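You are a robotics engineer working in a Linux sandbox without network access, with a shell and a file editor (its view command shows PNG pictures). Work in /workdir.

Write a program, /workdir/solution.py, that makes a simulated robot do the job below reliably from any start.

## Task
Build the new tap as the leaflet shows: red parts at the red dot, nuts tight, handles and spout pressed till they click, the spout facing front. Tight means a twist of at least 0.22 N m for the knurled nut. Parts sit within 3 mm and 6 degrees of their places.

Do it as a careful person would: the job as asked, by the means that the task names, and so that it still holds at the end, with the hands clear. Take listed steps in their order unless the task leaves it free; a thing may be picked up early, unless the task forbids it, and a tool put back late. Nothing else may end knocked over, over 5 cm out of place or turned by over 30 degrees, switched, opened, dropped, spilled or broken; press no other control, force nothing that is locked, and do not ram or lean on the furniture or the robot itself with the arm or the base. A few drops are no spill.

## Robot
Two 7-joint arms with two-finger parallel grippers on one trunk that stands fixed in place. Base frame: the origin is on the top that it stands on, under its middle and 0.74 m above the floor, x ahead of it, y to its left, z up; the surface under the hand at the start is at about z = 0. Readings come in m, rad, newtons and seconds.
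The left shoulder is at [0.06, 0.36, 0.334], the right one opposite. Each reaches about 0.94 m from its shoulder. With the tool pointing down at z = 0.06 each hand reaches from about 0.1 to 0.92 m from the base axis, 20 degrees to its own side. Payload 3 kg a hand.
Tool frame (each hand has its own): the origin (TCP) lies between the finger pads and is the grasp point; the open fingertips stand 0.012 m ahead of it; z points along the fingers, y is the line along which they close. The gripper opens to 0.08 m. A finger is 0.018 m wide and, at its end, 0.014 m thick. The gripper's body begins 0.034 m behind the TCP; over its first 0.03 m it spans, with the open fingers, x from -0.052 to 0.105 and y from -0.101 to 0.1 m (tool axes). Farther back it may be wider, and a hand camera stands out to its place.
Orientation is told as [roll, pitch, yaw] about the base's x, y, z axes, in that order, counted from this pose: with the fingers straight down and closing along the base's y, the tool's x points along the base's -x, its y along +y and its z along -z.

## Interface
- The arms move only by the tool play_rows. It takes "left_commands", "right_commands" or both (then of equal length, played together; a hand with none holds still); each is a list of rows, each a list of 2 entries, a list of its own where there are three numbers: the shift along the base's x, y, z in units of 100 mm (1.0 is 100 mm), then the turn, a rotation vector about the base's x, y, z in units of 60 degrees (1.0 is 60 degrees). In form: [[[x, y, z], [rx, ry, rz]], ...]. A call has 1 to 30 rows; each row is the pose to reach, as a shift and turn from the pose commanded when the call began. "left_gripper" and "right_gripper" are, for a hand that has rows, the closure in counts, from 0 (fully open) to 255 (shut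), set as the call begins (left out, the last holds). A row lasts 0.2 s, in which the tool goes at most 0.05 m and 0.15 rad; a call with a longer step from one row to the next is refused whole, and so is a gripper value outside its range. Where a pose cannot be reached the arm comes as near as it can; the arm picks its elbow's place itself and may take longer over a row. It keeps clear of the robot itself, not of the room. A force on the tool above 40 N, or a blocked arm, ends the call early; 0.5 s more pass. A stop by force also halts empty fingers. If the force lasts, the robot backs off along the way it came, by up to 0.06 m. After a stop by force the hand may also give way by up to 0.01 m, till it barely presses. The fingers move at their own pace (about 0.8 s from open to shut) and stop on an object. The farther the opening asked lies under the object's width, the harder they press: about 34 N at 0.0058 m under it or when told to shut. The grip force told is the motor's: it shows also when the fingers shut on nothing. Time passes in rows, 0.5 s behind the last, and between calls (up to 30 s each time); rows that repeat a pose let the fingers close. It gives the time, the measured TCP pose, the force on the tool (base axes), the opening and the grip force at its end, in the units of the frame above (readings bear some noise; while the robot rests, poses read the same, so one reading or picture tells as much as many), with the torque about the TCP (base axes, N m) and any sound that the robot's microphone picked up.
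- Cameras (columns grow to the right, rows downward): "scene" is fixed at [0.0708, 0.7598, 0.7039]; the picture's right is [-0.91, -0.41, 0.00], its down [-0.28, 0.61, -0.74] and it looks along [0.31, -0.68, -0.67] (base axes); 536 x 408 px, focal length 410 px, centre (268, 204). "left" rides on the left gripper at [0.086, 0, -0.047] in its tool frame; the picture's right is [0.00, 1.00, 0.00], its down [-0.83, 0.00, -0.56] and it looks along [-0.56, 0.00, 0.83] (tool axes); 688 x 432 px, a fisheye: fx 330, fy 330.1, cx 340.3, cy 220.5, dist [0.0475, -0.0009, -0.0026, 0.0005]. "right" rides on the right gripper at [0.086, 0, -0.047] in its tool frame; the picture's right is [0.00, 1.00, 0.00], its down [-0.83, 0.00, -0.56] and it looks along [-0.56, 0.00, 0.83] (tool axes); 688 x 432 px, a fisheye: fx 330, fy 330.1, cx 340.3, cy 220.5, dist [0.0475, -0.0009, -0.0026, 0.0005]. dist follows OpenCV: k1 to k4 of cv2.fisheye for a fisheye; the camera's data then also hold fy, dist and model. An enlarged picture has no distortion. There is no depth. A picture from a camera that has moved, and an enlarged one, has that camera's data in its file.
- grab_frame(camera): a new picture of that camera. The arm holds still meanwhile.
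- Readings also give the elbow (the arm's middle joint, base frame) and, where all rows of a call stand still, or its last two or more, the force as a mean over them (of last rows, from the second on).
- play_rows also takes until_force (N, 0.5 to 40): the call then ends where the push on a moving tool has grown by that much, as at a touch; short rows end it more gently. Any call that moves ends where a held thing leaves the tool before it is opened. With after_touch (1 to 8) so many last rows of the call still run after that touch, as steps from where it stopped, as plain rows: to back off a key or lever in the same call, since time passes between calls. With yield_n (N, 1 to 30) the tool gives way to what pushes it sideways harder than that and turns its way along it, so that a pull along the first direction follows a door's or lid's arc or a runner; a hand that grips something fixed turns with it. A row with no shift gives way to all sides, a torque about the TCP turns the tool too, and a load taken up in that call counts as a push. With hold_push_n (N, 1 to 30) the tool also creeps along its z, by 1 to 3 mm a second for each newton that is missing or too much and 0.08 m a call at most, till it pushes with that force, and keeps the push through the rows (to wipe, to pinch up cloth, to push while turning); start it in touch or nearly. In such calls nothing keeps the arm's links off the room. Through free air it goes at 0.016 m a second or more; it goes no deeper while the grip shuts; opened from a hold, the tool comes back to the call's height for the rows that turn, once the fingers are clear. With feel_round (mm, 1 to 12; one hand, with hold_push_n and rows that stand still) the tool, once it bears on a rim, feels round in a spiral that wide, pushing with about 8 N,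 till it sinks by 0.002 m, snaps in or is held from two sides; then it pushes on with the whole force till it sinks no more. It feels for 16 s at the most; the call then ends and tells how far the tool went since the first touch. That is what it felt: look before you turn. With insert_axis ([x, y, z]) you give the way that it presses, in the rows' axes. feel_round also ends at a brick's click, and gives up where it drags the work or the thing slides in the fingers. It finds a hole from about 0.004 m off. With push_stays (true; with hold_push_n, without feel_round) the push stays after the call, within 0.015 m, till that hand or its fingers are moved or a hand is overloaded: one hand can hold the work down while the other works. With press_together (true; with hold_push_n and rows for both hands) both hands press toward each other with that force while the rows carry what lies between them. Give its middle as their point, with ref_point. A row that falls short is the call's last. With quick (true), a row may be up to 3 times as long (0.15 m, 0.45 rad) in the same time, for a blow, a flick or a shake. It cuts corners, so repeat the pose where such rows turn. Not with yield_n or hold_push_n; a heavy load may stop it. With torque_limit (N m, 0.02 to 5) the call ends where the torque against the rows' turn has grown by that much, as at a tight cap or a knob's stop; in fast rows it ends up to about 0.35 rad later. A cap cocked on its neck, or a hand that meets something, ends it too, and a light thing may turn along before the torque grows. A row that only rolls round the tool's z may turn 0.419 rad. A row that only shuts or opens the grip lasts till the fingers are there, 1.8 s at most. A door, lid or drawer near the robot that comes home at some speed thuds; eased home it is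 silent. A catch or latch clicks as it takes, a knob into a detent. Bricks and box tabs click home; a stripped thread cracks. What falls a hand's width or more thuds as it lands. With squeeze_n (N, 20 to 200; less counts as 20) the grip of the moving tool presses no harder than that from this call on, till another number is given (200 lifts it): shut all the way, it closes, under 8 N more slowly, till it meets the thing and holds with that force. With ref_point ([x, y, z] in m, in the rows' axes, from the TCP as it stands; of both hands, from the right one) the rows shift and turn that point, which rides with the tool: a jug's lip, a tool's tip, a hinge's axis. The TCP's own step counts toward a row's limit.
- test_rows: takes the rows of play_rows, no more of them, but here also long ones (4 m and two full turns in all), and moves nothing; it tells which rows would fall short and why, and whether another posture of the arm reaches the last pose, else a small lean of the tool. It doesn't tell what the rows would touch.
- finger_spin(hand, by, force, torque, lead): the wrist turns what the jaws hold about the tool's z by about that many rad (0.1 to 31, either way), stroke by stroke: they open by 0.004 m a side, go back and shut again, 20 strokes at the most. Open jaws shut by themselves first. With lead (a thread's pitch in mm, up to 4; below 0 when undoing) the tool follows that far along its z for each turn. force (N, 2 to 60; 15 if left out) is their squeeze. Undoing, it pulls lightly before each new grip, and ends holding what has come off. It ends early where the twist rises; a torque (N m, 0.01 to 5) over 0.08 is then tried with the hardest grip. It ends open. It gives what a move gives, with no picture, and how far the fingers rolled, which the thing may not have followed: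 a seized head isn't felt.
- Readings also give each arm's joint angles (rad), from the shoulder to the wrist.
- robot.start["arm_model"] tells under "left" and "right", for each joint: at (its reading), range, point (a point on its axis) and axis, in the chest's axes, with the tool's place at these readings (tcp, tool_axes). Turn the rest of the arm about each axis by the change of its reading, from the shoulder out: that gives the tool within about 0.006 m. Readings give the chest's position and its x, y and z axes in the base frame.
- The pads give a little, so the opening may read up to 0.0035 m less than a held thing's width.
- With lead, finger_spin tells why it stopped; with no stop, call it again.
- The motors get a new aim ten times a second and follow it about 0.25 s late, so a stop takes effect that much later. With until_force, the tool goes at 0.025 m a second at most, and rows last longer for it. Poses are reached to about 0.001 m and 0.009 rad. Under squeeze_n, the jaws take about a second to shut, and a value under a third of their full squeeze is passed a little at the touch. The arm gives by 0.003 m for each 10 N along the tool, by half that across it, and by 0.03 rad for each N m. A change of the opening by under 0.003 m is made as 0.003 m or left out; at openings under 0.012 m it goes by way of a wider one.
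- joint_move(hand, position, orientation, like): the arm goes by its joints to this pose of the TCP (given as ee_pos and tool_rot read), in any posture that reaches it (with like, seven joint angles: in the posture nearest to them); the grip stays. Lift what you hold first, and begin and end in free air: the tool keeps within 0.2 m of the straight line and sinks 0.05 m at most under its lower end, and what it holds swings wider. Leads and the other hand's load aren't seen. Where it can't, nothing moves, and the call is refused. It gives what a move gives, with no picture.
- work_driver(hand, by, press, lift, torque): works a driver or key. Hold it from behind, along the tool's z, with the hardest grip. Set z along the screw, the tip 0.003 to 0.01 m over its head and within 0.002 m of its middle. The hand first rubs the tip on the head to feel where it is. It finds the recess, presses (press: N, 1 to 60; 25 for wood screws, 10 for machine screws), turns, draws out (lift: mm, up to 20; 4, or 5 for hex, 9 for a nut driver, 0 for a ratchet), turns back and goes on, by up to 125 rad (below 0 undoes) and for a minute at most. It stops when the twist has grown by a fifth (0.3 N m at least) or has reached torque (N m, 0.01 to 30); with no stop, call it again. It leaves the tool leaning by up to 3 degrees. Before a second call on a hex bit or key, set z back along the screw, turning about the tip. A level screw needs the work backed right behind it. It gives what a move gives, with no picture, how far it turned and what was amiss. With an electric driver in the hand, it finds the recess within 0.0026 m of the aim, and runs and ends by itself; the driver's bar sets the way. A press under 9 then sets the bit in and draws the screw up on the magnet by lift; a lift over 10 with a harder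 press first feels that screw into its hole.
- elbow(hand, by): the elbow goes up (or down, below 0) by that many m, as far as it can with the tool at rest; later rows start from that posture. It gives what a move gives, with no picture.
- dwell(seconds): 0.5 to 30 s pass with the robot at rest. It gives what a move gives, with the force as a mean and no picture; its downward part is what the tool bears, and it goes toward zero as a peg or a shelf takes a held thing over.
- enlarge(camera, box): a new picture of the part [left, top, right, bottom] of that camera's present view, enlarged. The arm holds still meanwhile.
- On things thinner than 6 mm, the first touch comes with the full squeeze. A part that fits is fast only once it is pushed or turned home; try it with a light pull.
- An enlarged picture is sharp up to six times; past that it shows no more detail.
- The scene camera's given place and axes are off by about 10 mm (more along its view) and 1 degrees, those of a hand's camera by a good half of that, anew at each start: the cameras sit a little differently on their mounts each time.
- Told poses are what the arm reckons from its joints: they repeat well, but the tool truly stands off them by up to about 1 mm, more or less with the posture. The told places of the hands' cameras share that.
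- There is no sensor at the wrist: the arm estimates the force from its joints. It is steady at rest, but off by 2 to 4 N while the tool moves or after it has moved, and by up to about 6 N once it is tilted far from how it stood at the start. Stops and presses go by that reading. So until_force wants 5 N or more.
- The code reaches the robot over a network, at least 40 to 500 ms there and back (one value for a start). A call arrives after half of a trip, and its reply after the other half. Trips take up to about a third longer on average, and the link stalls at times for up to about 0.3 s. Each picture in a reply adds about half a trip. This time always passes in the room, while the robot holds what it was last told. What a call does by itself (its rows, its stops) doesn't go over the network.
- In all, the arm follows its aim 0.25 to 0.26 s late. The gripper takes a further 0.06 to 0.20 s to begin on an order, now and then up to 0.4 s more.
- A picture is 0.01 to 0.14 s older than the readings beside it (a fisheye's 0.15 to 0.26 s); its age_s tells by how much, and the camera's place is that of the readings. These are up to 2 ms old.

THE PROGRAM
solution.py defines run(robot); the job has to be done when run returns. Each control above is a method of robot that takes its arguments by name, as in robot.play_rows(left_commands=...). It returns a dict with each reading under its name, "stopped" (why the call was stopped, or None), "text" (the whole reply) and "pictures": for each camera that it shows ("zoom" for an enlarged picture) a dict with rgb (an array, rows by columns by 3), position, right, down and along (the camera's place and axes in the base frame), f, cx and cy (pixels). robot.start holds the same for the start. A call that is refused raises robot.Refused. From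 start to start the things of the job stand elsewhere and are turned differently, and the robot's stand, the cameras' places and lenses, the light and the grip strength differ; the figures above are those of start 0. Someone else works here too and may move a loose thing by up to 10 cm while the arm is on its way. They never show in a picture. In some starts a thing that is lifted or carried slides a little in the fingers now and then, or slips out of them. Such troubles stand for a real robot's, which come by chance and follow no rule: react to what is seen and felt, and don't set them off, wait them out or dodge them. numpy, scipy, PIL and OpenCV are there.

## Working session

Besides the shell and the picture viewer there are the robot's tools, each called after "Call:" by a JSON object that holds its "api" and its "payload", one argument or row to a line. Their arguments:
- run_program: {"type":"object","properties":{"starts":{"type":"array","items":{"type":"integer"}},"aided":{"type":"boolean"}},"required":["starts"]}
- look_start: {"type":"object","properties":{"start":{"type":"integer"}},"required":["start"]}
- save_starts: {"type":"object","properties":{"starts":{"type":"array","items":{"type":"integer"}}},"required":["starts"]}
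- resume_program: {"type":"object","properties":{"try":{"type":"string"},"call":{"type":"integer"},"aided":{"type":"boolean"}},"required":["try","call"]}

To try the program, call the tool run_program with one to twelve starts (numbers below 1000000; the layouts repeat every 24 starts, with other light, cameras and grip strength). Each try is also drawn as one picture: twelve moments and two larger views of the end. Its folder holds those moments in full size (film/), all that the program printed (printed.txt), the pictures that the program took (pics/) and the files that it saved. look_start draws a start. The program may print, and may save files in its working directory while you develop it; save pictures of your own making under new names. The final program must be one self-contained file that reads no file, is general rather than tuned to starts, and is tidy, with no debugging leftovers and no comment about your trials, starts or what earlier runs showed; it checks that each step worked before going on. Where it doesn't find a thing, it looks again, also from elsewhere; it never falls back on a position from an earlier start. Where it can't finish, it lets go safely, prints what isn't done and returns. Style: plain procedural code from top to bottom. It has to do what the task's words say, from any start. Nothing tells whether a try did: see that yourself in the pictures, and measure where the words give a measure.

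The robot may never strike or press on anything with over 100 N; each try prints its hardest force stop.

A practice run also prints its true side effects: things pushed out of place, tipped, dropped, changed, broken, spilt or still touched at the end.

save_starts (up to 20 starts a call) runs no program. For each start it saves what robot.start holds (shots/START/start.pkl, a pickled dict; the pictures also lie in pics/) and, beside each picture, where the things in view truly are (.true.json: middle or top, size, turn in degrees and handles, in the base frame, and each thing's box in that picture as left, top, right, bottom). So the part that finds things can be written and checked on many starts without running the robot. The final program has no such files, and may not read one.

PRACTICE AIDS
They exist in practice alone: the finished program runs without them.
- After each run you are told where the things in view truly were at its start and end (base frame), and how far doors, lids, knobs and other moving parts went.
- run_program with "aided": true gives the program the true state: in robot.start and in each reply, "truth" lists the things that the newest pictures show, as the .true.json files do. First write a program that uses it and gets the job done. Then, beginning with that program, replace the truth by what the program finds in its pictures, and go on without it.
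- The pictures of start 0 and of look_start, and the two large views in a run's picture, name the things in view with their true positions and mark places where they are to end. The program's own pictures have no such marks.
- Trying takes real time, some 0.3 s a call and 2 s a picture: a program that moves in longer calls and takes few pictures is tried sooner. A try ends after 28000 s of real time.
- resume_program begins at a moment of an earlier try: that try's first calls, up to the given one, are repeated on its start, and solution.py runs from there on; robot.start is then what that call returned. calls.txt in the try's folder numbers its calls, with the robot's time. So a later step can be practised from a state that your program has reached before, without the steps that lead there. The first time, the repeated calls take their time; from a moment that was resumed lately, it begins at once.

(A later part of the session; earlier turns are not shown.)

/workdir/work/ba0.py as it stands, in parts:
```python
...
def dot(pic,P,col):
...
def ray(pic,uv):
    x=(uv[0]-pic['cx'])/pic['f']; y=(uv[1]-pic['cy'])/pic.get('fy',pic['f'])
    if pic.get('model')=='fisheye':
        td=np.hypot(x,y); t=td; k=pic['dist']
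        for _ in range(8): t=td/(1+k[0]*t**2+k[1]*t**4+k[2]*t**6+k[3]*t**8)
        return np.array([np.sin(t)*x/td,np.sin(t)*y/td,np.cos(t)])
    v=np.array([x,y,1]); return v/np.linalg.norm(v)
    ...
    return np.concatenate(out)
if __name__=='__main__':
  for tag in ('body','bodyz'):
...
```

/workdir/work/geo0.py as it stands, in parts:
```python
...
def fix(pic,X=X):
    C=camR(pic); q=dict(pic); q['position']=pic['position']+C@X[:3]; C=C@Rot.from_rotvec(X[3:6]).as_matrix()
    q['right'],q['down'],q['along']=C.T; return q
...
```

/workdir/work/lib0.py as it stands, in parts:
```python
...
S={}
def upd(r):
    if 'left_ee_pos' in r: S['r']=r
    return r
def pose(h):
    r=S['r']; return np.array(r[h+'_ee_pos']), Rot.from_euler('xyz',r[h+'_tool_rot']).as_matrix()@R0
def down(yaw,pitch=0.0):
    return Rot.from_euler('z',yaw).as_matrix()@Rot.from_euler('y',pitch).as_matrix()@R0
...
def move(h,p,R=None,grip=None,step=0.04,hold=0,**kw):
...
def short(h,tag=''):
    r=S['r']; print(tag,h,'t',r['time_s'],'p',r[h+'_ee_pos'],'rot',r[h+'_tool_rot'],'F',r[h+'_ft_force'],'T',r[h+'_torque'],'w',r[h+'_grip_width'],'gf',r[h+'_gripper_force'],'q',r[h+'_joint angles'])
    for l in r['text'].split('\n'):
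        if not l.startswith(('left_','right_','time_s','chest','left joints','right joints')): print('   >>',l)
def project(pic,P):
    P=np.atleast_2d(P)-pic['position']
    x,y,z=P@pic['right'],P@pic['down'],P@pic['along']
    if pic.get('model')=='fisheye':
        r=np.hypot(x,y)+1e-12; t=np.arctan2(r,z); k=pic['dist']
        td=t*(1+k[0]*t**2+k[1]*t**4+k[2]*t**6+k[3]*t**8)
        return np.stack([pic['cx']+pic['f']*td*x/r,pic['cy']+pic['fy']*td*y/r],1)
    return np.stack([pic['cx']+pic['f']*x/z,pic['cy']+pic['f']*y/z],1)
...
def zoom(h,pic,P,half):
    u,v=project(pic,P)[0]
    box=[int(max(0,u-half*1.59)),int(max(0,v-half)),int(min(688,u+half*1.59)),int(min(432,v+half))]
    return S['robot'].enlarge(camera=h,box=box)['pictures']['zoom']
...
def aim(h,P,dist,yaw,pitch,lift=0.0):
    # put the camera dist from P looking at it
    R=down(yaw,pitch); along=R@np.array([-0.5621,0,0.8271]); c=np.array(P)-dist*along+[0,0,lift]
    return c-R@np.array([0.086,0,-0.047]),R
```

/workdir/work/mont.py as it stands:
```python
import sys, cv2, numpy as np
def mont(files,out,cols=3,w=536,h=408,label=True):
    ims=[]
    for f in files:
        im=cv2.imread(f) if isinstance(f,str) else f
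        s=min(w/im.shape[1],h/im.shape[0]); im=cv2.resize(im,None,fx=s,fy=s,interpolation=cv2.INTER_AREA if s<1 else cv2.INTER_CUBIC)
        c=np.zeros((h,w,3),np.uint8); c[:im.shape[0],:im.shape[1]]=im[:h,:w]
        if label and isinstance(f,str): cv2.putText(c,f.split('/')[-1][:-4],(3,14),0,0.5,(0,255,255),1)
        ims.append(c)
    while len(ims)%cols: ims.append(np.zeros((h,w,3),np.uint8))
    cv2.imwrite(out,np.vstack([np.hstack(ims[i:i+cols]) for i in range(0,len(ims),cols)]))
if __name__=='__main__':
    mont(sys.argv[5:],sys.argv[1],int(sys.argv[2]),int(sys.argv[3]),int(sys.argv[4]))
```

View /workdir/work/m.png

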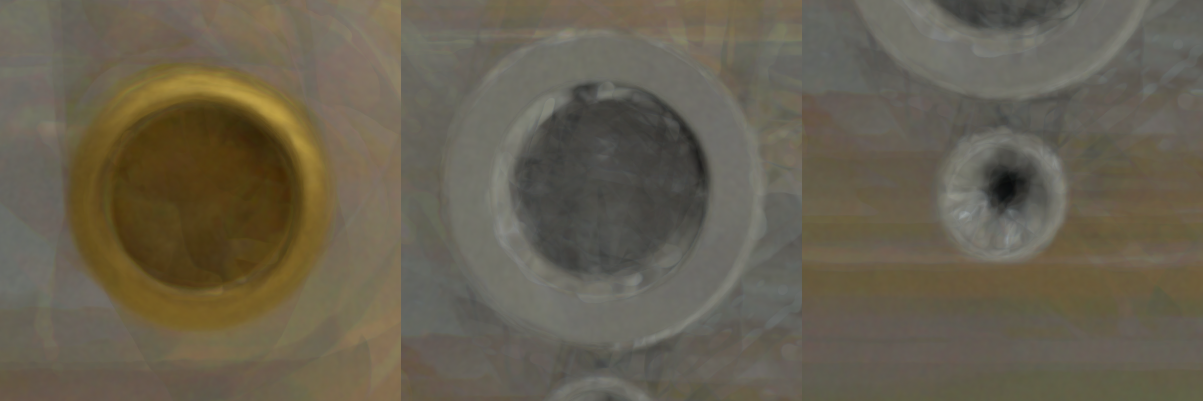

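```bash
cd /workdir; cat work/lib0.py > solution.py; cat >> solution.py <<'E'
def run(robot):
    S['robot']=robot; upd(robot.start)
    data=[]
    def keep(tag,h,pic):
        p,R=pose(h); data.append(dict(tag=tag,h=h,p=p,R=R,w=S['r'][h+'_grip_width'],pic=pic,q=S['r'][h+'_joint angles']))
    def view(tag,h,P,dist,yaw,pitch,half,up=0.0):
        p,R=aim(h,P,dist,yaw,pitch)
        if up: move(h,p+[0,0,up],R)
        move(h,p,R,hold=1); short(h,tag)
        r=robot.grab_frame(camera=h); pic=r['pictures'][h]; keep(tag,h,pic); keep(tag+'z',h,zoom(h,pic,P,half))
        return r
    h='left'
    move(h,[0.42,0.3,0.3],down(0))
    r=view('valve',h,[0.437,0.126,0.03],0.19,-1.3,-0.55,45,0.1); print(r['text'],r.keys())
    view('valve',h,[0.437,0.126,0.03],0.19,-1.0,-0.2,45)
    view('valve',h,[0.437,0.126,0.03],0.19,-1.5,0.3,45)
    view('nut',h,[0.37,0.34,0.008],0.19,-2.2,-0.5,35,0.1)
    view('nut',h,[0.37,0.34,0.008],0.19,-1.57,0.3,35)
    view('shroud',h,[0.274,0.328,0.018],0.2,-3.0,-0.5,40,0.1)
    view('shroud',h,[0.274,0.328,0.018],0.22,-2.5,-0.25,40)
    move(h,[0.42,0.4,0.3],down(-1))
    h='right'
    move(h,[0.4,-0.2,0.33],down(0))
    P=np.array([0.27,-0.015,0.06])
    for yaw,pitch,dist in ((0,0,0.22),(0,0.45,0.26),(1.57,0,0.26),(1.57,0.5,0.26),(3.0,0.2,0.29),(1.57,0.2,0.29)):
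        view('body',h,P,dist,yaw,pitch,90)
    move(h,[0.3,-0.1,0.33],down(0))
    view('spout',h,[0.37,-0.3,0.1],0.22,-0.6,-0.4,110,0.1)
    view('rod',h,[0.417,-0.192,0.05],0.22,-0.4,-0.35,60,0.1)
    view('spout',h,[0.37,-0.3,0.1],0.25,-0.42,0.3,100,0.1)
    view('spout',h,[0.37,-0.3,0.1],0.27,1.15,0.3,100,0.05)
    view('spout',h,[0.37,-0.3,0.1],0.3,2.7,0.0,100,0.05)
    view('spout',h,[0.37,-0.3,0.1],0.33,2.7,-0.4,100,0.05)
    move(h,[0.35,-0.45,0.35],down(1.5))
    view('handle',h,[0.248,-0.345,0.016],0.2,1.9,-0.5,40,0.1)
    pickle.dump(data,open('data.pkl','wb'))
E
```

```text
(no output)
```

Call:
{"api": "run_program", "payload": {
  "starts": [3]
}}

```text
start 3: the program ran to its end; ended at 93 s after 75 calls; force stops 0; side effects: none; picture: runs/007_start3/film.png
truly, at the start (base frame, m): red valve middle [0.437, 0.126, 0.03], turned -113.0 degrees; chrome shroud middle [0.274, 0.328, 0.018], turned 62.0 degrees; blue valve middle [0.159, 0.149, 0.03], turned 154.0 degrees; chrome shroud middle [0.162, -0.01, 0.018], turned -4.0 degrees; lift rod middle [0.417, -0.192, 0.046], turned -114.0 degrees; knurled nut middle [0.358, 0.165, 0.008], turned -121.0 degrees; red tap handle middle [0.248, -0.345, 0.016], turned -55.0 degrees; knurled nut middle [0.37, 0.34, 0.008], turned -79.0 degrees; blue tap handle middle [0.181, -0.151, 0.016], turned 148.0 degrees; curved spout middle [0.363, -0.31, 0.083], turned -24.0 degrees; leaflet middle [0.617, -0.006, 0.133], turned -87.0 degrees; parts block middle [0.396, -0.236, 0.014], turned -114.0 degrees
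truly, at the end (base frame, m): red valve middle [0.437, 0.126, 0.03], turned -113.0 degrees; chrome shroud middle [0.274, 0.328, 0.018], turned 62.0 degrees; blue valve middle [0.159, 0.149, 0.03], turned 154.0 degrees; chrome shroud middle [0.162, -0.01, 0.018], turned -4.0 degrees; lift rod middle [0.417, -0.192, 0.046], turned -114.0 degrees; knurled nut middle [0.358, 0.165, 0.008], turned -121.0 degrees; red tap handle middle [0.248, -0.345, 0.016], turned -55.0 degrees; knurled nut middle [0.37, 0.34, 0.008], turned -79.0 degrees; blue tap handle middle [0.181, -0.151, 0.016], turned 148.0 degrees; curved spout middle [0.363, -0.31, 0.083], turned -24.0 degrees; parts block middle [0.396, -0.236, 0.014], turned -114.0 degrees
 right t 38.2 p [0.2323, -0.0156, 0.1948] rot [0.0, -0.002, -0.002] F [0.5, -0.8, 0.1] T [0.19, 0.07, -0.09] w 0.08 gf 0.0 q [0.424, -0.325, 0.735, 2.742, 0.347, 0.675, 0.857]
body right t 40.6 p [0.2891, -0.0149, 0.2379] rot [0.003, 0.454, 0.0] F [1.1, 1.2, 0.0] T [-0.11, 0.05, -0.08] w 0.08 gf 0.1 q [0.339, -0.11, 0.506, 2.416, 0.421, 1.175, 0.6]
body right t 44.8 p [0.2703, -0.0746, 0.2284] rot [-0.002, 0.0, 1.571] F [0.1, -0.4, 0.5] T [0.07, 0.17, -0.09] w 0.08 gf 0.0 q [0.581, -0.468, 0.387, 2.81, 0.241, 0.782, -0.813]
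body right t 47.2 p [0.2698, 0.0131, 0.2361] rot [0.0, 0.501, 1.572] F [0.8, -0.5, 1.5] T [0.14, -0.01, 0.02] w 0.08 gf 0.0 q [0.489, 0.047, 0.66, 2.246, -0.23, 1.33, -0.309]
body right t 51.3 p [0.3067, -0.0208, 0.2646] rot [-0.002, 0.202, 2.996] F [2.1, 1.0, 1.6] T [-0.09, 0.43, -0.12] w 0.08 gf 0.0 q [0.648, -0.354, 0.351, 2.646, -0.093, 0.744, -1.95]
body right t 55.1 p [0.2709, -0.052, 0.2636] rot [0.0, 0.196, 1.574] F [0.5, -1.0, 1.2] T [0.18, 0.12, -0.1] w 0.08 gf 0.0 q [0.433, -0.412, 0.572, 2.599, 0.12, 1.059, -0.693]
spout right t 62.3 p [0.2983, -0.2498, 0.2711] rot [-0.002, -0.4, -0.602] F [-0.8, 0.0, 1.2] T [-0.02, -0.14, 0.02] w 0.08 gf 0.0 q [-0.271, -1.723, 1.122, 3.033, 0.972, 1.405, 0.429]
   >> right hand out of reach, approached as far as the arm can: row 2 (row 2: joint 2, 4 at its end (1 is at the shoulder); short by 0.028 m and 0.0 rad)
rod right t 65.8 p [0.3416, -0.1607, 0.1637] rot [0.007, -0.352, -0.398] F [-0.2, 0.4, 0.8] T [-0.05, 0.06, -0.13] w 0.08 gf 0.0 q [-0.4, -1.297, 1.557, 2.873, 1.377, 0.97, 0.321]
spout right t 70.2 p [0.3658, -0.2976, 0.269] rot [-0.004, 0.302, -0.422] F [-0.5, 1.5, 0.0] T [-0.21, -0.2, 0.06] w 0.08 gf 0.1 q [-0.894, -0.84, 0.939, 2.651, 0.689, 1.478, -0.044]
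spout right t 75.4 p [0.3656, -0.3094, 0.2878] rot [-0.005, 0.302, 1.148] F [-0.3, 0.6, 1.2] T [-0.08, -0.05, 0.09] w 0.08 gf 0.0 q [-0.508, -0.808, 0.771, 2.728, 0.276, 1.215, -1.22]
spout right t 80.8 p [0.4451, -0.3356, 0.3012] rot [0.005, 0.002, 2.705] F [0.3, -0.1, 0.7] T [-0.02, 0.01, 0.02] w 0.08 gf 0.1 q [-0.211, -0.478, 0.269, 2.621, 0.14, 0.99, -2.752]
spout right t 85.8 p [0.5328, -0.3768, 0.2694] rot [-0.005, -0.398, 2.698] F [-0.4, 1.4, -0.6] T [-0.16, 0.04, 0.07] w 0.08 gf 0.1 q [-0.262, 0.066, 0.173, 2.112, 0.133, 1.339, -2.838]
handle right t 92.6 p [0.2734, -0.4214, 0.1076] rot [0.004, -0.501, 1.899] F [-0.1, 2.1, 0.1] T [-0.09, -0.07, 0.1] w 0.08 gf 0.1 q [-0.267, -0.243, -0.223, 3.03, 0.415, 0.768, -2.735]
```

```bash
cd /workdir; head -30 runs/007_start3/printed.txt | cut -c1-200 | grep -v ' t '; python3 - <<'E'
import pickle,sys,cv2
sys.path.insert(0,'work')
from mont import mont
D=pickle.load(open('runs/007_start3/data.pkl','rb'))
mont([d['pic']['rgb'][:,:,::-1] for d in D if d['tag'][-1]=='z' and d['tag']!='bodyz'],'work/m.png',5,380,380)
E
```

```text
taken dict_keys(['stopped', 'text', 'taken', 'pictures'])
   >> right hand out of reach, approached as far as the arm can: row 2 (row 2: joint 2, 4 at its end (1 is at the shoulder); short by 0.028 m and 0.0 rad)
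```

View /workdir/work/m.png

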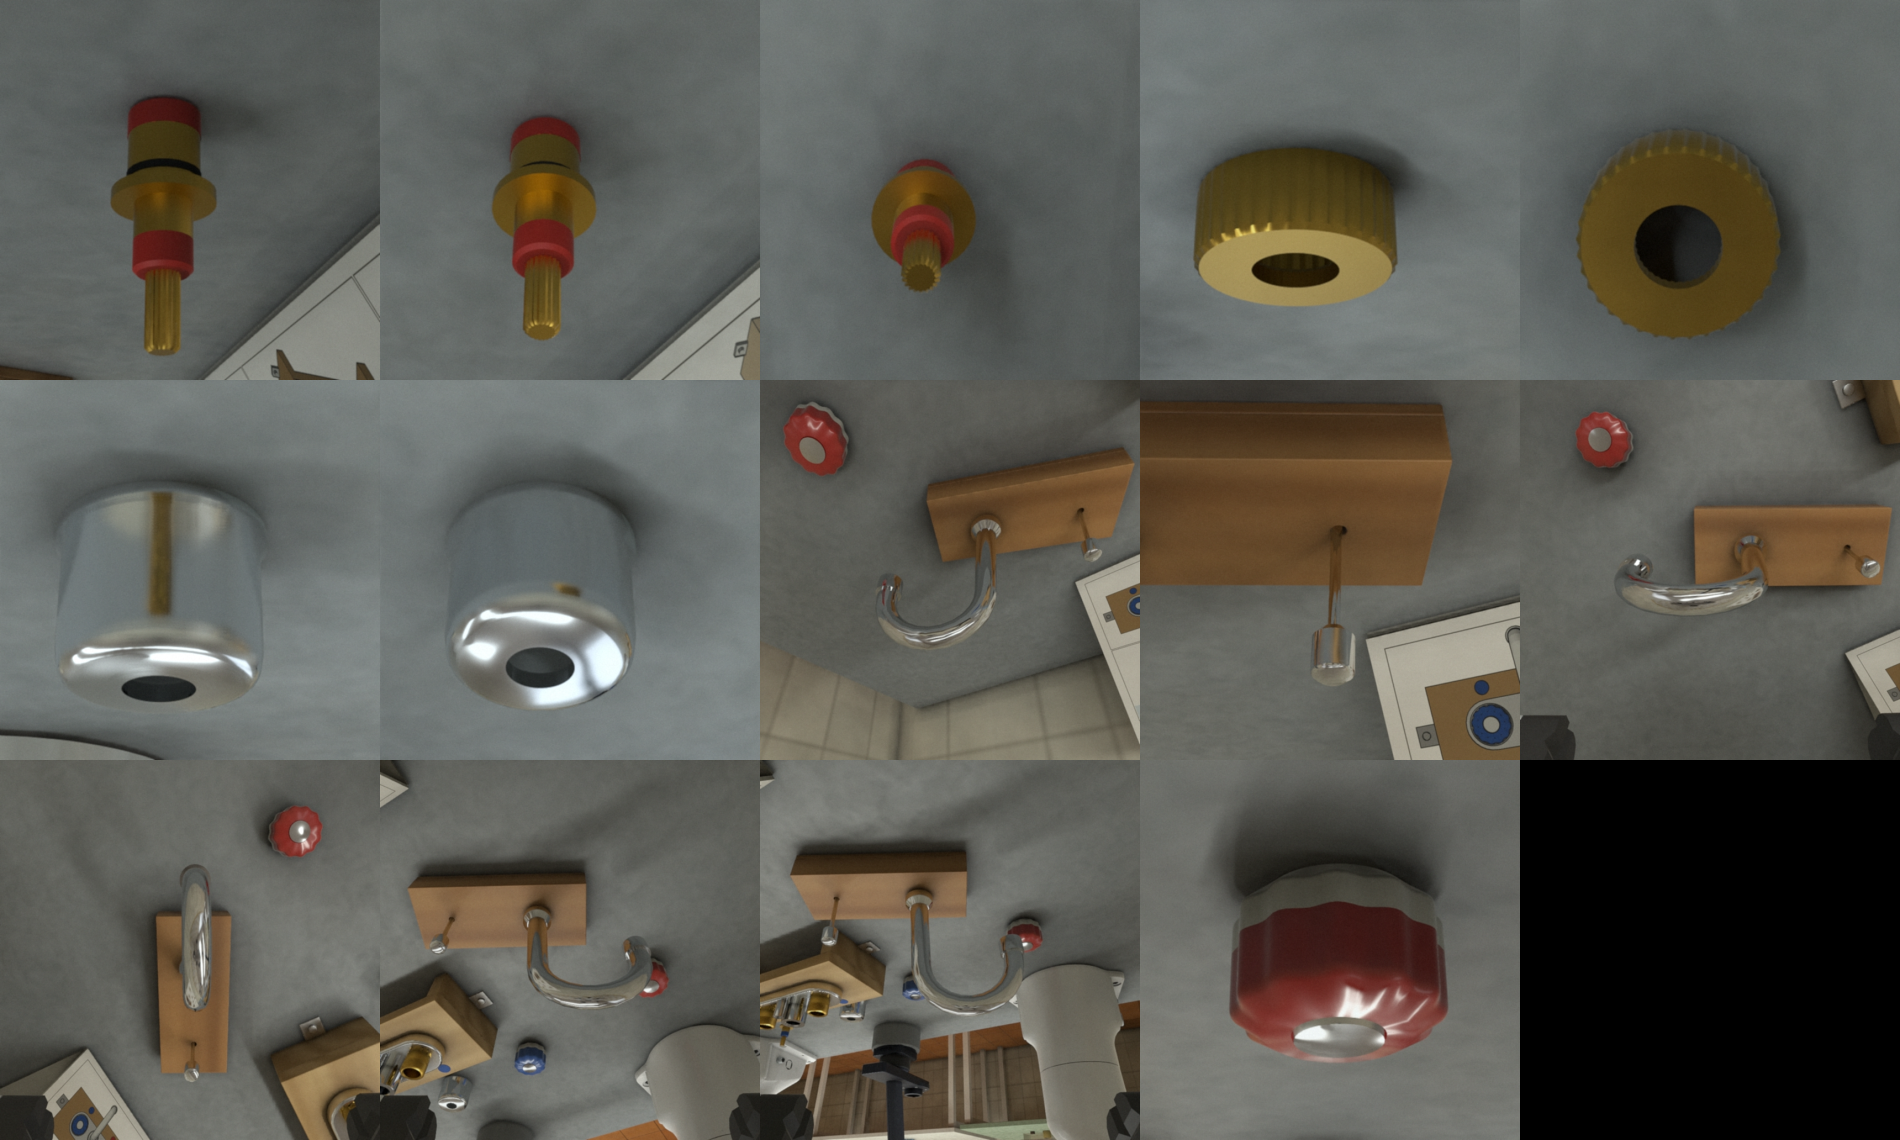

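```bash
cd /workdir; cat > work/geo2.py <<'E'
import sys; sys.path.insert(0,'work')
import ba0, geo0
from geo0 import *
XL=geo0.X
D2=pickle.load(open('runs/007_start3/data.pkl','rb'))
ba0.D=D2
o=[]
for i,d in enumerate(D2):
    if d['tag']=='bodyz':
        for j,(P,c) in enumerate((([0.245,0.035,0.05],'r'),([0.25,-0.066,0.05],'b'))):
            uv=dot(d['pic'],P,c)
            if uv is not None: o.append((i,j,ray(d['pic'],uv),d['tag']))
s=least_squares(res,np.r_[np.zeros(6),0.255,0.04,0.05,0.255,-0.06,0.05],args=(o,)); XR=s.x
def side(pic,P,e,x0,x1,z0,z1,res,grid=0.005):
    xx,zz=np.meshgrid(np.arange(x0,x1,res),np.arange(z1,z0,-res))
    Q=np.array([P[0],P[1],0])+np.multiply.outer(xx.ravel(),e)+np.multiply.outer(zz.ravel(),[0,0,1])
    uv=project(pic,Q).astype(np.float32).reshape(*xx.shape,2)
    im=cv2.remap(pic['rgb'],uv[...,0],uv[...,1],cv2.INTER_CUBIC)[:,:,::-1].copy()
    im=np.clip(im*1.4,0,255).astype(np.uint8)
    for x in np.arange(np.ceil(x0/grid),x1/grid):
        for z in np.arange(np.ceil(z0/grid),z1/grid):
            c=(int(round((x*grid-x0)/res)),int(round((z1-z*grid)/res)))
            cv2.circle(im,c,1,(0,255,0) if x and z else (255,0,255),-1)
            if x==np.ceil(x0/grid) and z%2==0: cv2.putText(im,'%d'%round(z*grid*1000),(c[0]+3,c[1]+4),0,0.4,(0,255,255))
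    return im
if __name__=='__main__':
    print(len(o),s.x,np.sqrt(np.mean(s.fun**2)), np.linalg.norm(s.x[6:9]-s.x[9:]))
    Z={}
    for d in D2:
        if d['tag'][-1]=='z': Z.setdefault(d['tag'][:-1],[]).append(fix(d['pic'],XL if d['h']=='left' else XR))
    ims=[]
    for n,P,z1 in (('valve',[0.437,0.126],0.07),('nut',[0.37,0.34],0.07),('shroud',[0.274,0.328],0.07),('handle',[0.248,-0.345],0.07)):
        pic=Z[n][0]; d=np.array(P+[0])-pic['position']; e=np.array([d[1],-d[0],0]); e/=np.linalg.norm(e)
        ims.append(side(pic,P,e,-0.0255,0.0255,-0.012,z1,0.00012))
    top=np.hstack(ims)
    a=np.radians(-114); e=np.array([np.cos(a),np.sin(a),0])
    ims=[side(Z['spout'][k],[0.396,-0.236],e,-0.1,0.15,-0.005,0.18,0.0003,0.01) for k in (0,4)]
    bot=np.hstack(ims); bot=np.pad(bot,((0,0),(0,top.shape[1]-bot.shape[1]),(0,0)))
    cv2.imwrite('work/m.png',np.vstack([top,bot]))
E
python3 work/geo2.py
```

```text
11 [-0.0039 -0.0035  0.0043  0.0006  0.0099 -0.0013  0.2452  0.0355  0.0508  0.2501 -0.0659  0.0506] 0.06978400350097569 0.10143494309321578
```

View /workdir/work/m.png

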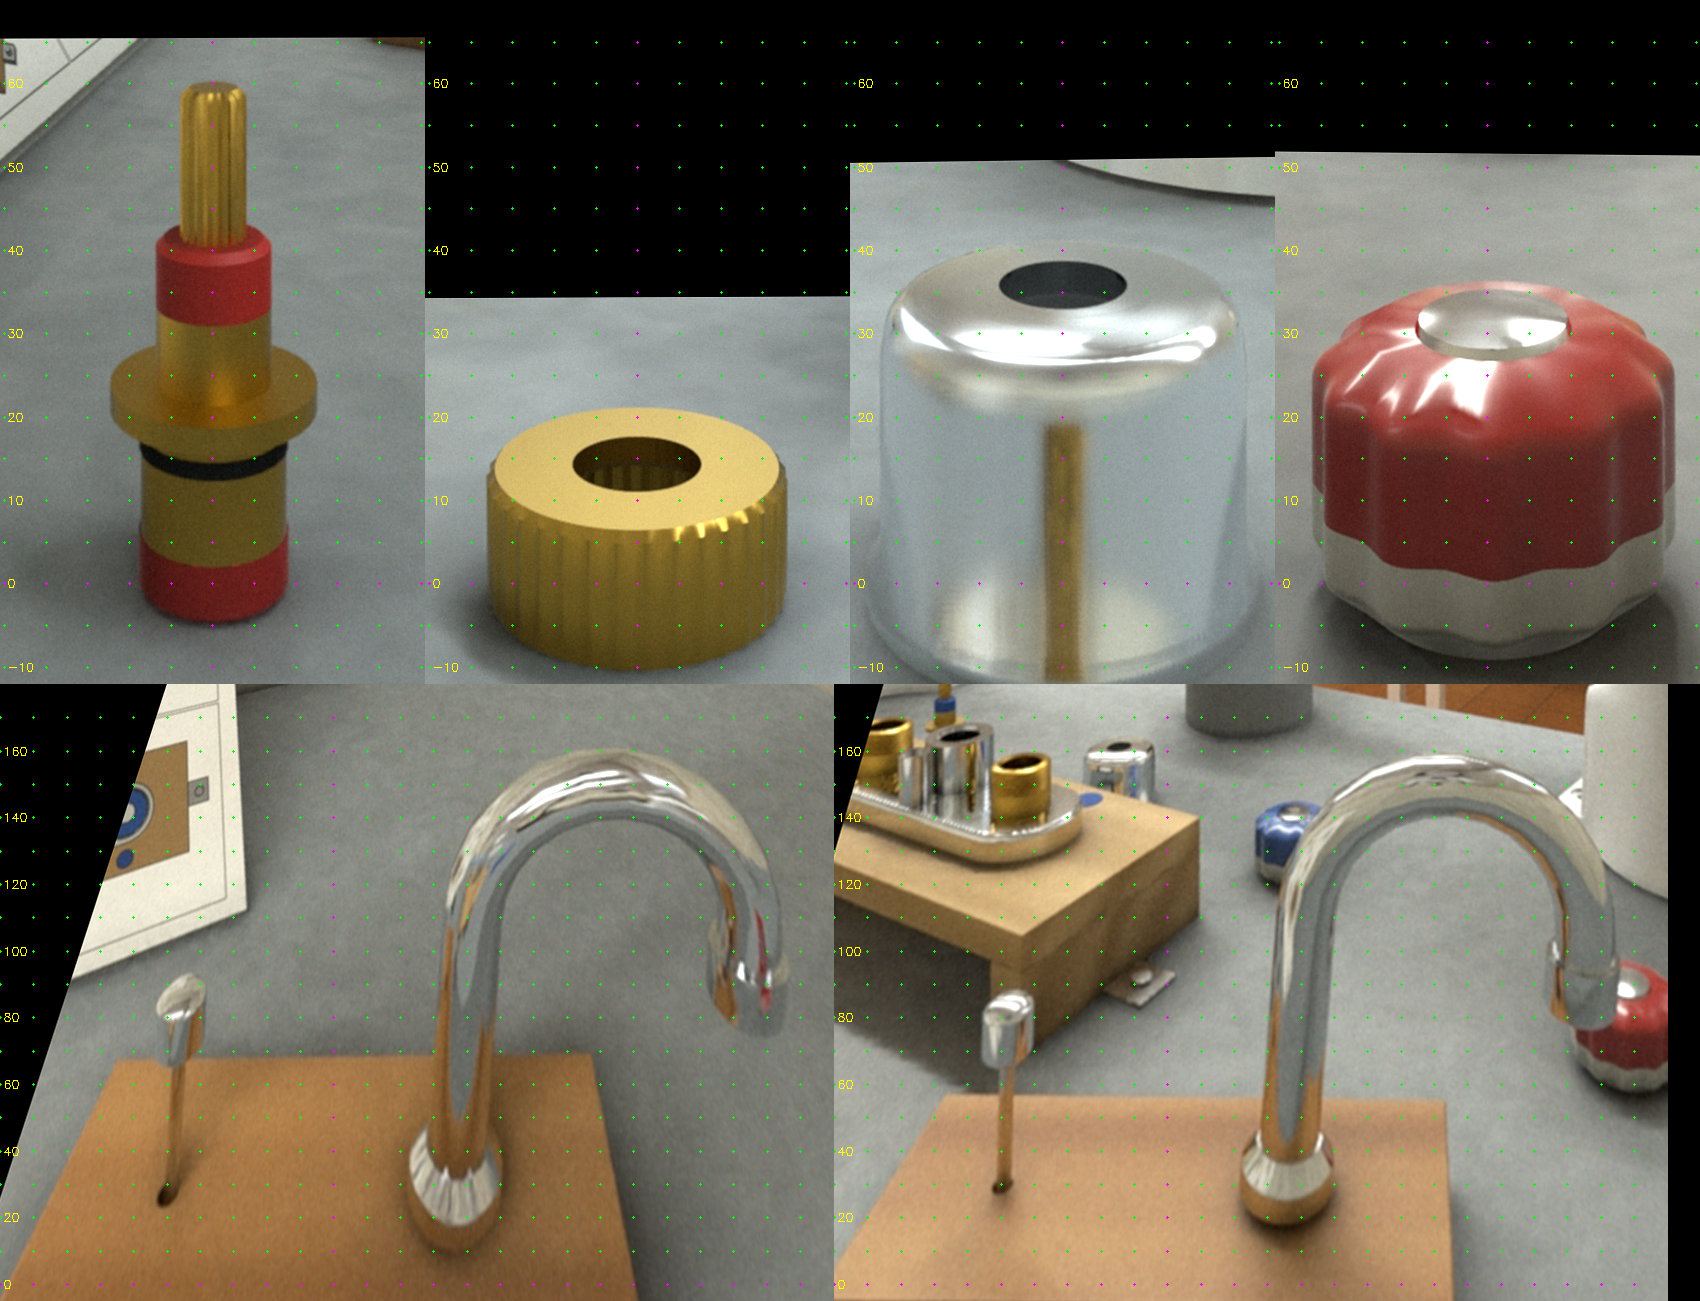

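```bash
cd /workdir; cat >> work/lib0.py <<'E'
def tr(*names):
    for t in S['r'].get('truth',[]):
        if any(n in t['name'] for n in names): print('      truth',t['name'],t['centre'],t['yaw'],t['tilt'],t['foot_top_z'],{a:b for a,b in t.items() if a not in ('name','centre','size','yaw','tilt','box','foot_top_z')})
def body(r,b):
    r=np.array(r);b=np.array(b);U=(r-b)/np.linalg.norm(r-b);V=np.array([U[1],-U[0]]);m=(r+b)/2
    return dict(red=m+0.042*V+0.0508*U,blue=m+0.042*V-0.0508*U,hub=m+0.036*V,rod=m+0.062*V,yaw=np.arctan2(V[1],V[0]))
def at(xy,z): return np.array([xy[0],xy[1],z])
def grip(h,g,n=1,**kw):
    return upd(S['robot'].play_rows(**{h+'_commands':[[[0,0,0],[0,0,0]]]*n,h+'_gripper':g},**kw))
def cnt(w): return int(round(255*(1-w/0.08)))
def inhand(h):
    return S['robot'].enlarge(camera=h,box=[230,200,450,432])['pictures']['zoom']
E
cat work/lib0.py > solution.py; cat >> solution.py <<'E'
def run(robot):
    S['robot']=robot; upd(robot.start)
    B=body([0.2453,0.0351],[0.2499,-0.0666]); h='left'
    move(h,[0.42,0.25,0.25],down(0))
    move(h,[0.42,0.25,0.03],down(0),grip=cnt(0.04))
    move(h,[0.42,0.25,0.0],down(0),step=0.002,until_force=5); short(h,'table')
    move(h,[0.42,0.25,0.12],down(0))
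    v=[0.437,0.126]
    move(h,at(v,0.12),down(-1.57)); move(h,at(v,0.039),down(-1.57),hold=1); short(h,'pre'); inhand(h)
    grip(h,255); short(h,'grip'); tr('red valve'); inhand(h)
    move(h,at(v,0.16),down(-1.57)); short(h,'lift'); tr('red valve')
    move(h,at(B['red'],0.16),down(-1.57)); move(h,at(B['red'],0.13),down(-1.57),hold=1); short(h,'over'); tr('red valve'); inhand(h)
    move(h,at(B['red'],0.10),down(-1.57),step=0.002,until_force=8); short(h,'in'); tr('red valve'); inhand(h)
    grip(h,cnt(0.035)); short(h,'open'); tr('red valve')
    move(h,at(B['red'],0.17),down(-1.57)); tr('red valve'); inhand(h)
    v=[0.358,0.165]
    move(h,at(v,0.15),down(-1.57),grip=cnt(0.055)); move(h,at(v,0.0195),down(-1.57),hold=1); short(h,'pre')
    grip(h,255); short(h,'grip'); tr('nut'); inhand(h)
    move(h,at(v,0.16),down(-1.57)); short(h,'lift'); tr('nut')
    move(h,at(B['red'],0.16),down(-1.57)); move(h,at(B['red'],0.148),down(-1.57),hold=1); short(h,'over'); tr('nut'); inhand(h)
    move(h,at(B['red'],0.09),down(-1.57),step=0.003,until_force=6); short(h,'in'); tr('nut','red valve'); inhand(h)
    for k in range(4):
        upd(robot.finger_spin(hand=h,by=3.0,lead=1.5,torque=0.3)); short(h,'spin'); tr('nut','red valve')
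    inhand(h)
E
```

```text
(no output)
```

Call:
{"api": "run_program", "payload": {
  "starts": [3],
  "aided": true
}}

```text
start 3: the program ran to its end; ended at 104 s after 33 calls; force stops 1, the hardest at 60 N; side effects: none; picture: runs/008_start3/film.png
truly, at the start (base frame, m): red valve middle [0.437, 0.126, 0.03], turned -113.0 degrees; chrome shroud middle [0.274, 0.328, 0.018], turned 62.0 degrees; blue valve middle [0.159, 0.149, 0.03], turned 154.0 degrees; chrome shroud middle [0.162, -0.01, 0.018], turned -4.0 degrees; lift rod middle [0.417, -0.192, 0.046], turned -114.0 degrees; knurled nut middle [0.358, 0.165, 0.008], turned -121.0 degrees; red tap handle middle [0.248, -0.345, 0.016], turned -55.0 degrees; knurled nut middle [0.37, 0.34, 0.008], turned -79.0 degrees; blue tap handle middle [0.181, -0.151, 0.016], turned 148.0 degrees; curved spout middle [0.363, -0.31, 0.083], turned -24.0 degrees; leaflet middle [0.617, -0.006, 0.133], turned -87.0 degrees; parts block middle [0.396, -0.236, 0.014], turned -114.0 degrees
truly, at the end (base frame, m): red valve middle [0.288, 0.037, 0.094], turned -114.0 degrees; blue valve middle [0.159, 0.149, 0.03], turned 154.0 degrees; chrome shroud middle [0.162, -0.01, 0.018], turned -4.0 degrees; lift rod middle [0.417, -0.192, 0.046], turned -114.0 degrees; knurled nut middle [0.287, 0.037, 0.088], turned -143.0 degrees; red tap handle middle [0.248, -0.345, 0.016], turned -55.0 degrees; knurled nut middle [0.37, 0.34, 0.008], turned -79.0 degrees; blue tap handle middle [0.181, -0.151, 0.016], turned 148.0 degrees; curved spout middle [0.363, -0.31, 0.083], turned -24.0 degrees; parts block middle [0.396, -0.236, 0.014], turned -114.0 degrees; leaflet middle [0.617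, -0.006, 0.133], turned -87.0 degrees
52 gf 32.0 q [0.332, 0.079, 0.597, 2.738, -0.126, 0.342, -0.529]
   >> stopped in row 18 (left hand): the force on the tool changed by as much as was asked; the commanded pose now lies on the row's line, as far along as the tool got
      truth red valve [0.288, 0.037, 0.094] -114.0 0 [0.064, 0.124] {}
      truth knurled nut [0.287, 0.037, 0.09] -122.0 0 [0.082, 0.098] {}
      truth knurled nut [0.37, 0.34, 0.008] -79.0 0 [0.0, 0.015] {}
spin left t 49.8 p [0.2873, 0.0374, 0.1014] rot [0.0, -0.002, 1.709] F [1.6, 1.6, 1.1] T [-0.09, 0.08, 0.33] w 0.0544 gf 0.1 q [-0.042, 0.119, 0.937, 2.735, -0.281, 0.351, -3.417]
   >> fingers rolled: 3.002
   >> strokes: 2
      truth red valve [0.288, 0.037, 0.094] -114.0 0 [0.064, 0.124] {}
      truth knurled nut [0.287, 0.037, 0.089] 66.0 0 [0.082, 0.097] {}
      truth knurled nut [0.37, 0.34, 0.008] -79.0 0 [0.0, 0.015] {}
spin left t 73.8 p [0.2873, 0.0372, 0.1005] rot [-0.002, -0.002, 1.847] F [-1.8, 0.8, 0.4] T [0.01, -0.09, 0.15] w 0.0545 gf 0.1 q [-0.318, 0.216, 1.161, 2.716, -0.545, 0.393, -3.091]
   >> fingers rolled: 3.002
   >> strokes: 3
      truth red valve [0.288, 0.037, 0.094] -114.0 0 [0.064, 0.124] {}
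      truth knurled nut [0.287, 0.037, 0.089] -105.0 0 [0.081, 0.096] {}
      truth knurled nut [0.37, 0.34, 0.008] -79.0 0 [0.0, 0.015] {}
spin left t 86.2 p [0.2722, 0.0388, 0.0983] rot [0.009, -0.015, 2.887] F [-0.1, 1.6, 1.4] T [-0.13, 0.28, 0.19] w 0.08 gf 0.1 q [-0.14, 0.126, 1.052, 2.761, -0.281, 0.337, -2.22]
   >> stops so far: 1, the hardest at 60 N
   >> stopped: the force on the tool passed its limit at 60 N (the readings are from after the stop); the commanded pose is now the measured one
   >> fingers rolled: 0.524
   >> strokes: 1
      truth red valve [0.288, 0.037, 0.094] -114.0 0 [0.064, 0.124] {}
      truth knurled nut [0.287, 0.037, 0.088] -135.0 0 [0.081, 0.096] {}
      truth knurled nut [0.37, 0.34, 0.008] -79.0 0 [0.0, 0.015] {}
spin left t 103.9 p [0.2617, 0.0446, 0.0949] rot [-0.009, -0.019, 2.845] F [-0.8, 0.5, 0.7] T [0.02, 0.02, 0.16] w 0.0483 gf 0.0 q [-0.127, 0.11, 1.059, 2.784, -0.281, 0.337, -2.241]
   >> stops so far: 1, the hardest at 60 N
   >> fingers rolled: 0.681
   >> strokes: 2
   >> stopped: it turns too hard, or the strokes slip, at about 0.24 N m
      truth red valve [0.288, 0.037, 0.094] -114.0 0 [0.064, 0.124] {}
      truth knurled nut [0.287, 0.037, 0.088] -143.0 0 [0.081, 0.096] {}
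      truth knurled nut [0.37, 0.34, 0.008] -79.0 0 [0.0, 0.015] {}
```

```bash
cd /workdir; head -42 runs/008_start3/printed.txt | cut -c1-220 | grep -v '0.37, 0.34'; cat runs/008_start3/calls.txt | tr '\n' ';'; python3 work/mont.py work/m.png 4 400 400 $(ls runs/008_start3/pics/*zoom.png | sed -n '2,20p')
```

```text
STOP stopped in row 12 (left hand): the force on the tool changed by as much as was asked; the commanded pose now lies on the row's line, as far along as the tool got
table left t 7.2 p [0.4205, 0.2504, 0.0125] rot [0.0, 0.005, 0.0] F [0.3, 0.3, 0.8] T [-0.09, -0.01, 0.23] w 0.04 gf 0.0 q [0.264, 0.365, 0.014, 2.73, -0.072, 0.051, 0.349]
   >> stopped in row 12 (left hand): the force on the tool changed by as much as was asked; the commanded pose now lies on the row's line, as far along as the tool got
pre left t 13.3 p [0.4373, 0.1261, 0.039] rot [-0.002, 0.004, -1.569] F [1.7, 0.7, 1.6] T [-0.01, 0.04, 0.13] w 0.04 gf 0.1 q [0.372, 0.363, 0.141, 2.548, -0.22, 0.241, -0.852]
grip left t 15.0 p [0.4371, 0.1261, 0.0392] rot [0.0, -0.007, -1.569] F [1.0, 0.6, 2.0] T [-0.03, 0.13, 0.18] w 0.0131 gf 31.8 q [0.36, 0.363, 0.152, 2.552, -0.211, 0.232, -0.862]
      truth red valve [0.437, 0.126, 0.03] -113.0 0 [0.0, 0.06] {}
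lift left t 16.9 p [0.436, 0.1259, 0.1601] rot [-0.001, 0.002, -1.567] F [-1.1, 1.5, 0.6] T [-0.1, -0.08, 0.05] w 0.0131 gf 32.0 q [0.278, 0.0, 0.279, 2.585, -0.003, 0.559, -1.009]
      truth red valve [0.436, 0.126, 0.151] -113.0 0 [0.121, 0.181] {}
over left t 19.7 p [0.2873, 0.0366, 0.1298] rot [-0.005, 0.002, -1.566] F [0.7, 1.7, 0.2] T [-0.16, 0.22, 0.28] w 0.0131 gf 32.2 q [0.464, -0.033, 0.501, 2.742, 0.044, 0.433, -0.639]
      truth red valve [0.287, 0.036, 0.121] -113.0 1 [0.09, 0.151] {}
STOP stopped in row 15 (left hand): the force on the tool changed by as much as was asked; the commanded pose now lies on the row's line, as far along as the tool got
in left t 23.9 p [0.2875, 0.0369, 0.1036] rot [0.003, 0.003, -1.574] F [-0.7, 1.5, 2.0] T [-0.07, 0.06, 0.31] w 0.0131 gf 32.1 q [0.457, 0.066, 0.48, 2.74, -0.105, 0.346, -0.538]
   >> stopped in row 15 (left hand): the force on the tool changed by as much as was asked; the commanded pose now lies on the row's line, as far along as the tool got
      truth red valve [0.287, 0.037, 0.094] -113.0 0 [0.064, 0.124] {}
open left t 25.6 p [0.2875, 0.0369, 0.1036] rot [0.003, 0.003, -1.574] F [-0.1, 0.9, 1.0] T [-0.06, 0.03, 0.31] w 0.0351 gf 0.1 q [0.457, 0.066, 0.48, 2.74, -0.105, 0.346, -0.538]
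      truth red valve [0.288, 0.037, 0.094] -113.0 0 [0.064, 0.124] {}
      truth red valve [0.288, 0.037, 0.094] -113.0 0 [0.064, 0.124] {}
pre left t 30.7 p [0.3576, 0.1642, 0.0192] rot [-0.003, 0.0, -1.569] F [0.3, 1.4, 2.7] T [-0.04, 0.16, 0.26] w 0.0551 gf 0.2 q [0.45, 0.321, 0.044, 2.789, -0.351, 0.037, -0.726]
grip left t 32.3 p [0.3575, 0.1642, 0.0192] rot [-0.003, 0.0, -1.569] F [0.0, 1.3, 2.6] T [-0.04, 0.14, 0.26] w 0.0353 gf 32.4 q [0.452, 0.321, 0.042, 2.789, -0.351, 0.037, -0.726]
      truth knurled nut [0.357, 0.165, 0.008] -122.0 0 [0.0, 0.015] {}
lift left t 34.1 p [0.3578, 0.1647, 0.1594] rot [-0.003, 0.001, -1.567] F [0.4, 2.4, -0.8] T [-0.22, 0.12, 0.0] w 0.0353 gf 31.8 q [0.239, -0.246, 0.382, 2.855, 0.183, 0.525, -1.117]
      truth knurled nut [0.357, 0.166, 0.148] -122.0 0 [0.14, 0.155] {}
over left t 36.9 p [0.2882, 0.0371, 0.1481] rot [0.004, 0.002, -1.566] F [0.9, 1.6, 1.3] T [-0.09, 0.13, 0.17] w 0.0353 gf 32.6 q [0.358, -0.106, 0.623, 2.74, 0.124, 0.49, -0.696]
      truth knurled nut [0.288, 0.038, 0.137] -121.0 0 [0.129, 0.144] {}
STOP stopped in row 18 (left hand): the force on the tool changed by as much as was asked; the commanded pose now lies on the row's line, as far along as the tool got
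in left t 41.5 p [0.2875, 0.0367, 0.1019] rot [-0.002, 0.0, -1.574] F [-0.6, 0.9, 1.8] T [-0.06, -0.11, 0.21] w 0.0352 gf 32.0 q [0.332, 0.079, 0.597, 2.738, -0.126, 0.342, -0.529]
   >> stopped in row 18 (left hand): the force on the tool changed by as much as was asked; the commanded pose now lies on the row's line, as far along as the tool got
      truth red valve [0.288, 0.037, 0.094] -114.0 0 [0.064, 0.124] {}
      truth knurled nut [0.287, 0.037, 0.09] -122.0 0 [0.082, 0.098] {}
spin left t 49.8 p [0.2873, 0.0374, 0.1014] rot [0.0, -0.002, 1.709] F [1.6, 1.6, 1.1] T [-0.09, 0.08, 0.33] w 0.0544 gf 0.1 q [-0.042, 0.119, 0.937, 2.735, -0.281, 0.351, -3.417]
   >> fingers rolled: 3.002
   >> strokes: 2
      truth red valve [0.288, 0.037, 0.094] -114.0 0 [0.064, 0.124] {}
      truth knurled nut [0.287, 0.037, 0.089] 66.0 0 [0.082, 0.097] {}
spin left t 73.8 p [0.2873, 0.0372, 0.1005] rot [-0.002, -0.002, 1.847] F [-1.8, 0.8, 0.4] T [0.01, -0.09, 0.15] w 0.0545 gf 0.1 q [-0.318, 0.216, 1.161, 2.716, -0.545, 0.393, -3.091]
   >> fingers rolled: 3.002
   >> strokes: 3
1 2.1 s play_rows;2 4.0 s play_rows;3 7.2 s play_rows;4 8.5 s play_rows;5 11.8 s play_rows;6 13.3 s play_rows;7 13.5 s enlarge;8 15.0 s play_rows;9 15.2 s enlarge;10 16.9 s play_rows;11 18.6 s play_rows;12 19.7 s play_rows;13 19.9 s enlarge;14 23.9 s play_rows;15 24.2 s enlarge;16 25.6 s play_rows;17 27.0 s play_rows;18 27.2 s enlarge;19 29.0 s play_rows;20 30.7 s play_rows;21 32.3 s play_rows;22 32.5 s enlarge;23 34.1 s play_rows;24 35.8 s play_rows;25 36.9 s play_rows;26 37.1 s enlarge;27 41.5 s play_rows;28 41.8 s enlarge;29 49.8 s finger_spin;30 73.8 s finger_spin;31 86.2 s finger_spin;32 103.9 s finger_spin;33 104.1 s enlarge;
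```

View /workdir/work/m.png

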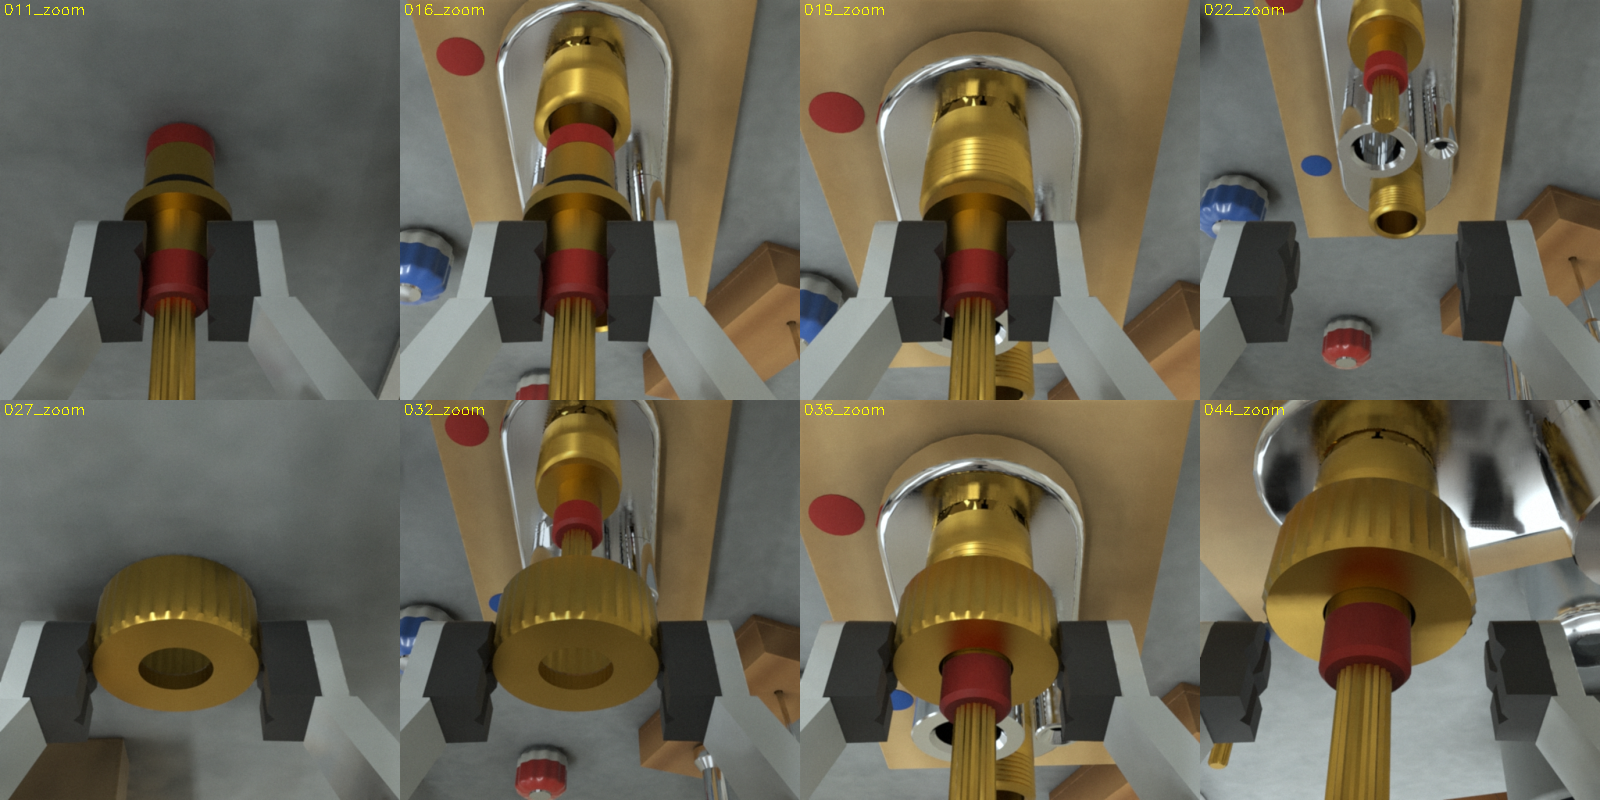

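```bash
cd /workdir; cat work/lib0.py > solution.py; cat >> solution.py <<'E'
def nut():
    t=[t for t in S['r']['truth'] if 'nut' in t['name'] and t['centre'][2]>0.05]
    return [(a['yaw'],a['foot_top_z'],a['centre']) for a in t]
def st(tag):
    r=S['r']; print(tag,r['time_s'],r['left_ee_pos'],r['left_tool_rot'],'F',r['left_ft_force'],'Tz',r['left_torque'][2],r['left_grip_width'],r['left_gripper_force'],nut(),[l for l in r['text'].split('\n') if not l.startswith(('left','right','time_s','chest'))])
def turn(h,a,dz,n,**kw):
    rows=[[[0,0,dz*10*i/n],[0,0,a*3/np.pi*i/n]] for i in range(1,n+1)]
    return upd(S['robot'].play_rows(**{h+'_commands':rows},**kw))
def run(robot):
    S['robot']=robot; upd(robot.start)
    B=body([0.2453,0.0351],[0.2499,-0.0666]); h='left'
    y0=B['yaw']-np.pi/2; z=0.1015
    turn(h,-0.85,0,5,torque_limit=0.3); st('first')
    for k in range(20):
        grip(h,cnt(0.043))
        move(h,at(B['red'],z),down(y0+0.85)); 
        grip(h,255); st('gripped')
        r=turn(h,-1.7,-0.0004,10,torque_limit=0.3); st('turned'); z-=0.0003
        if r['stopped']: break
    for k in range(12):
        turn(h,-0.03,0,1); st('more')
E
```

```text
(no output)
```

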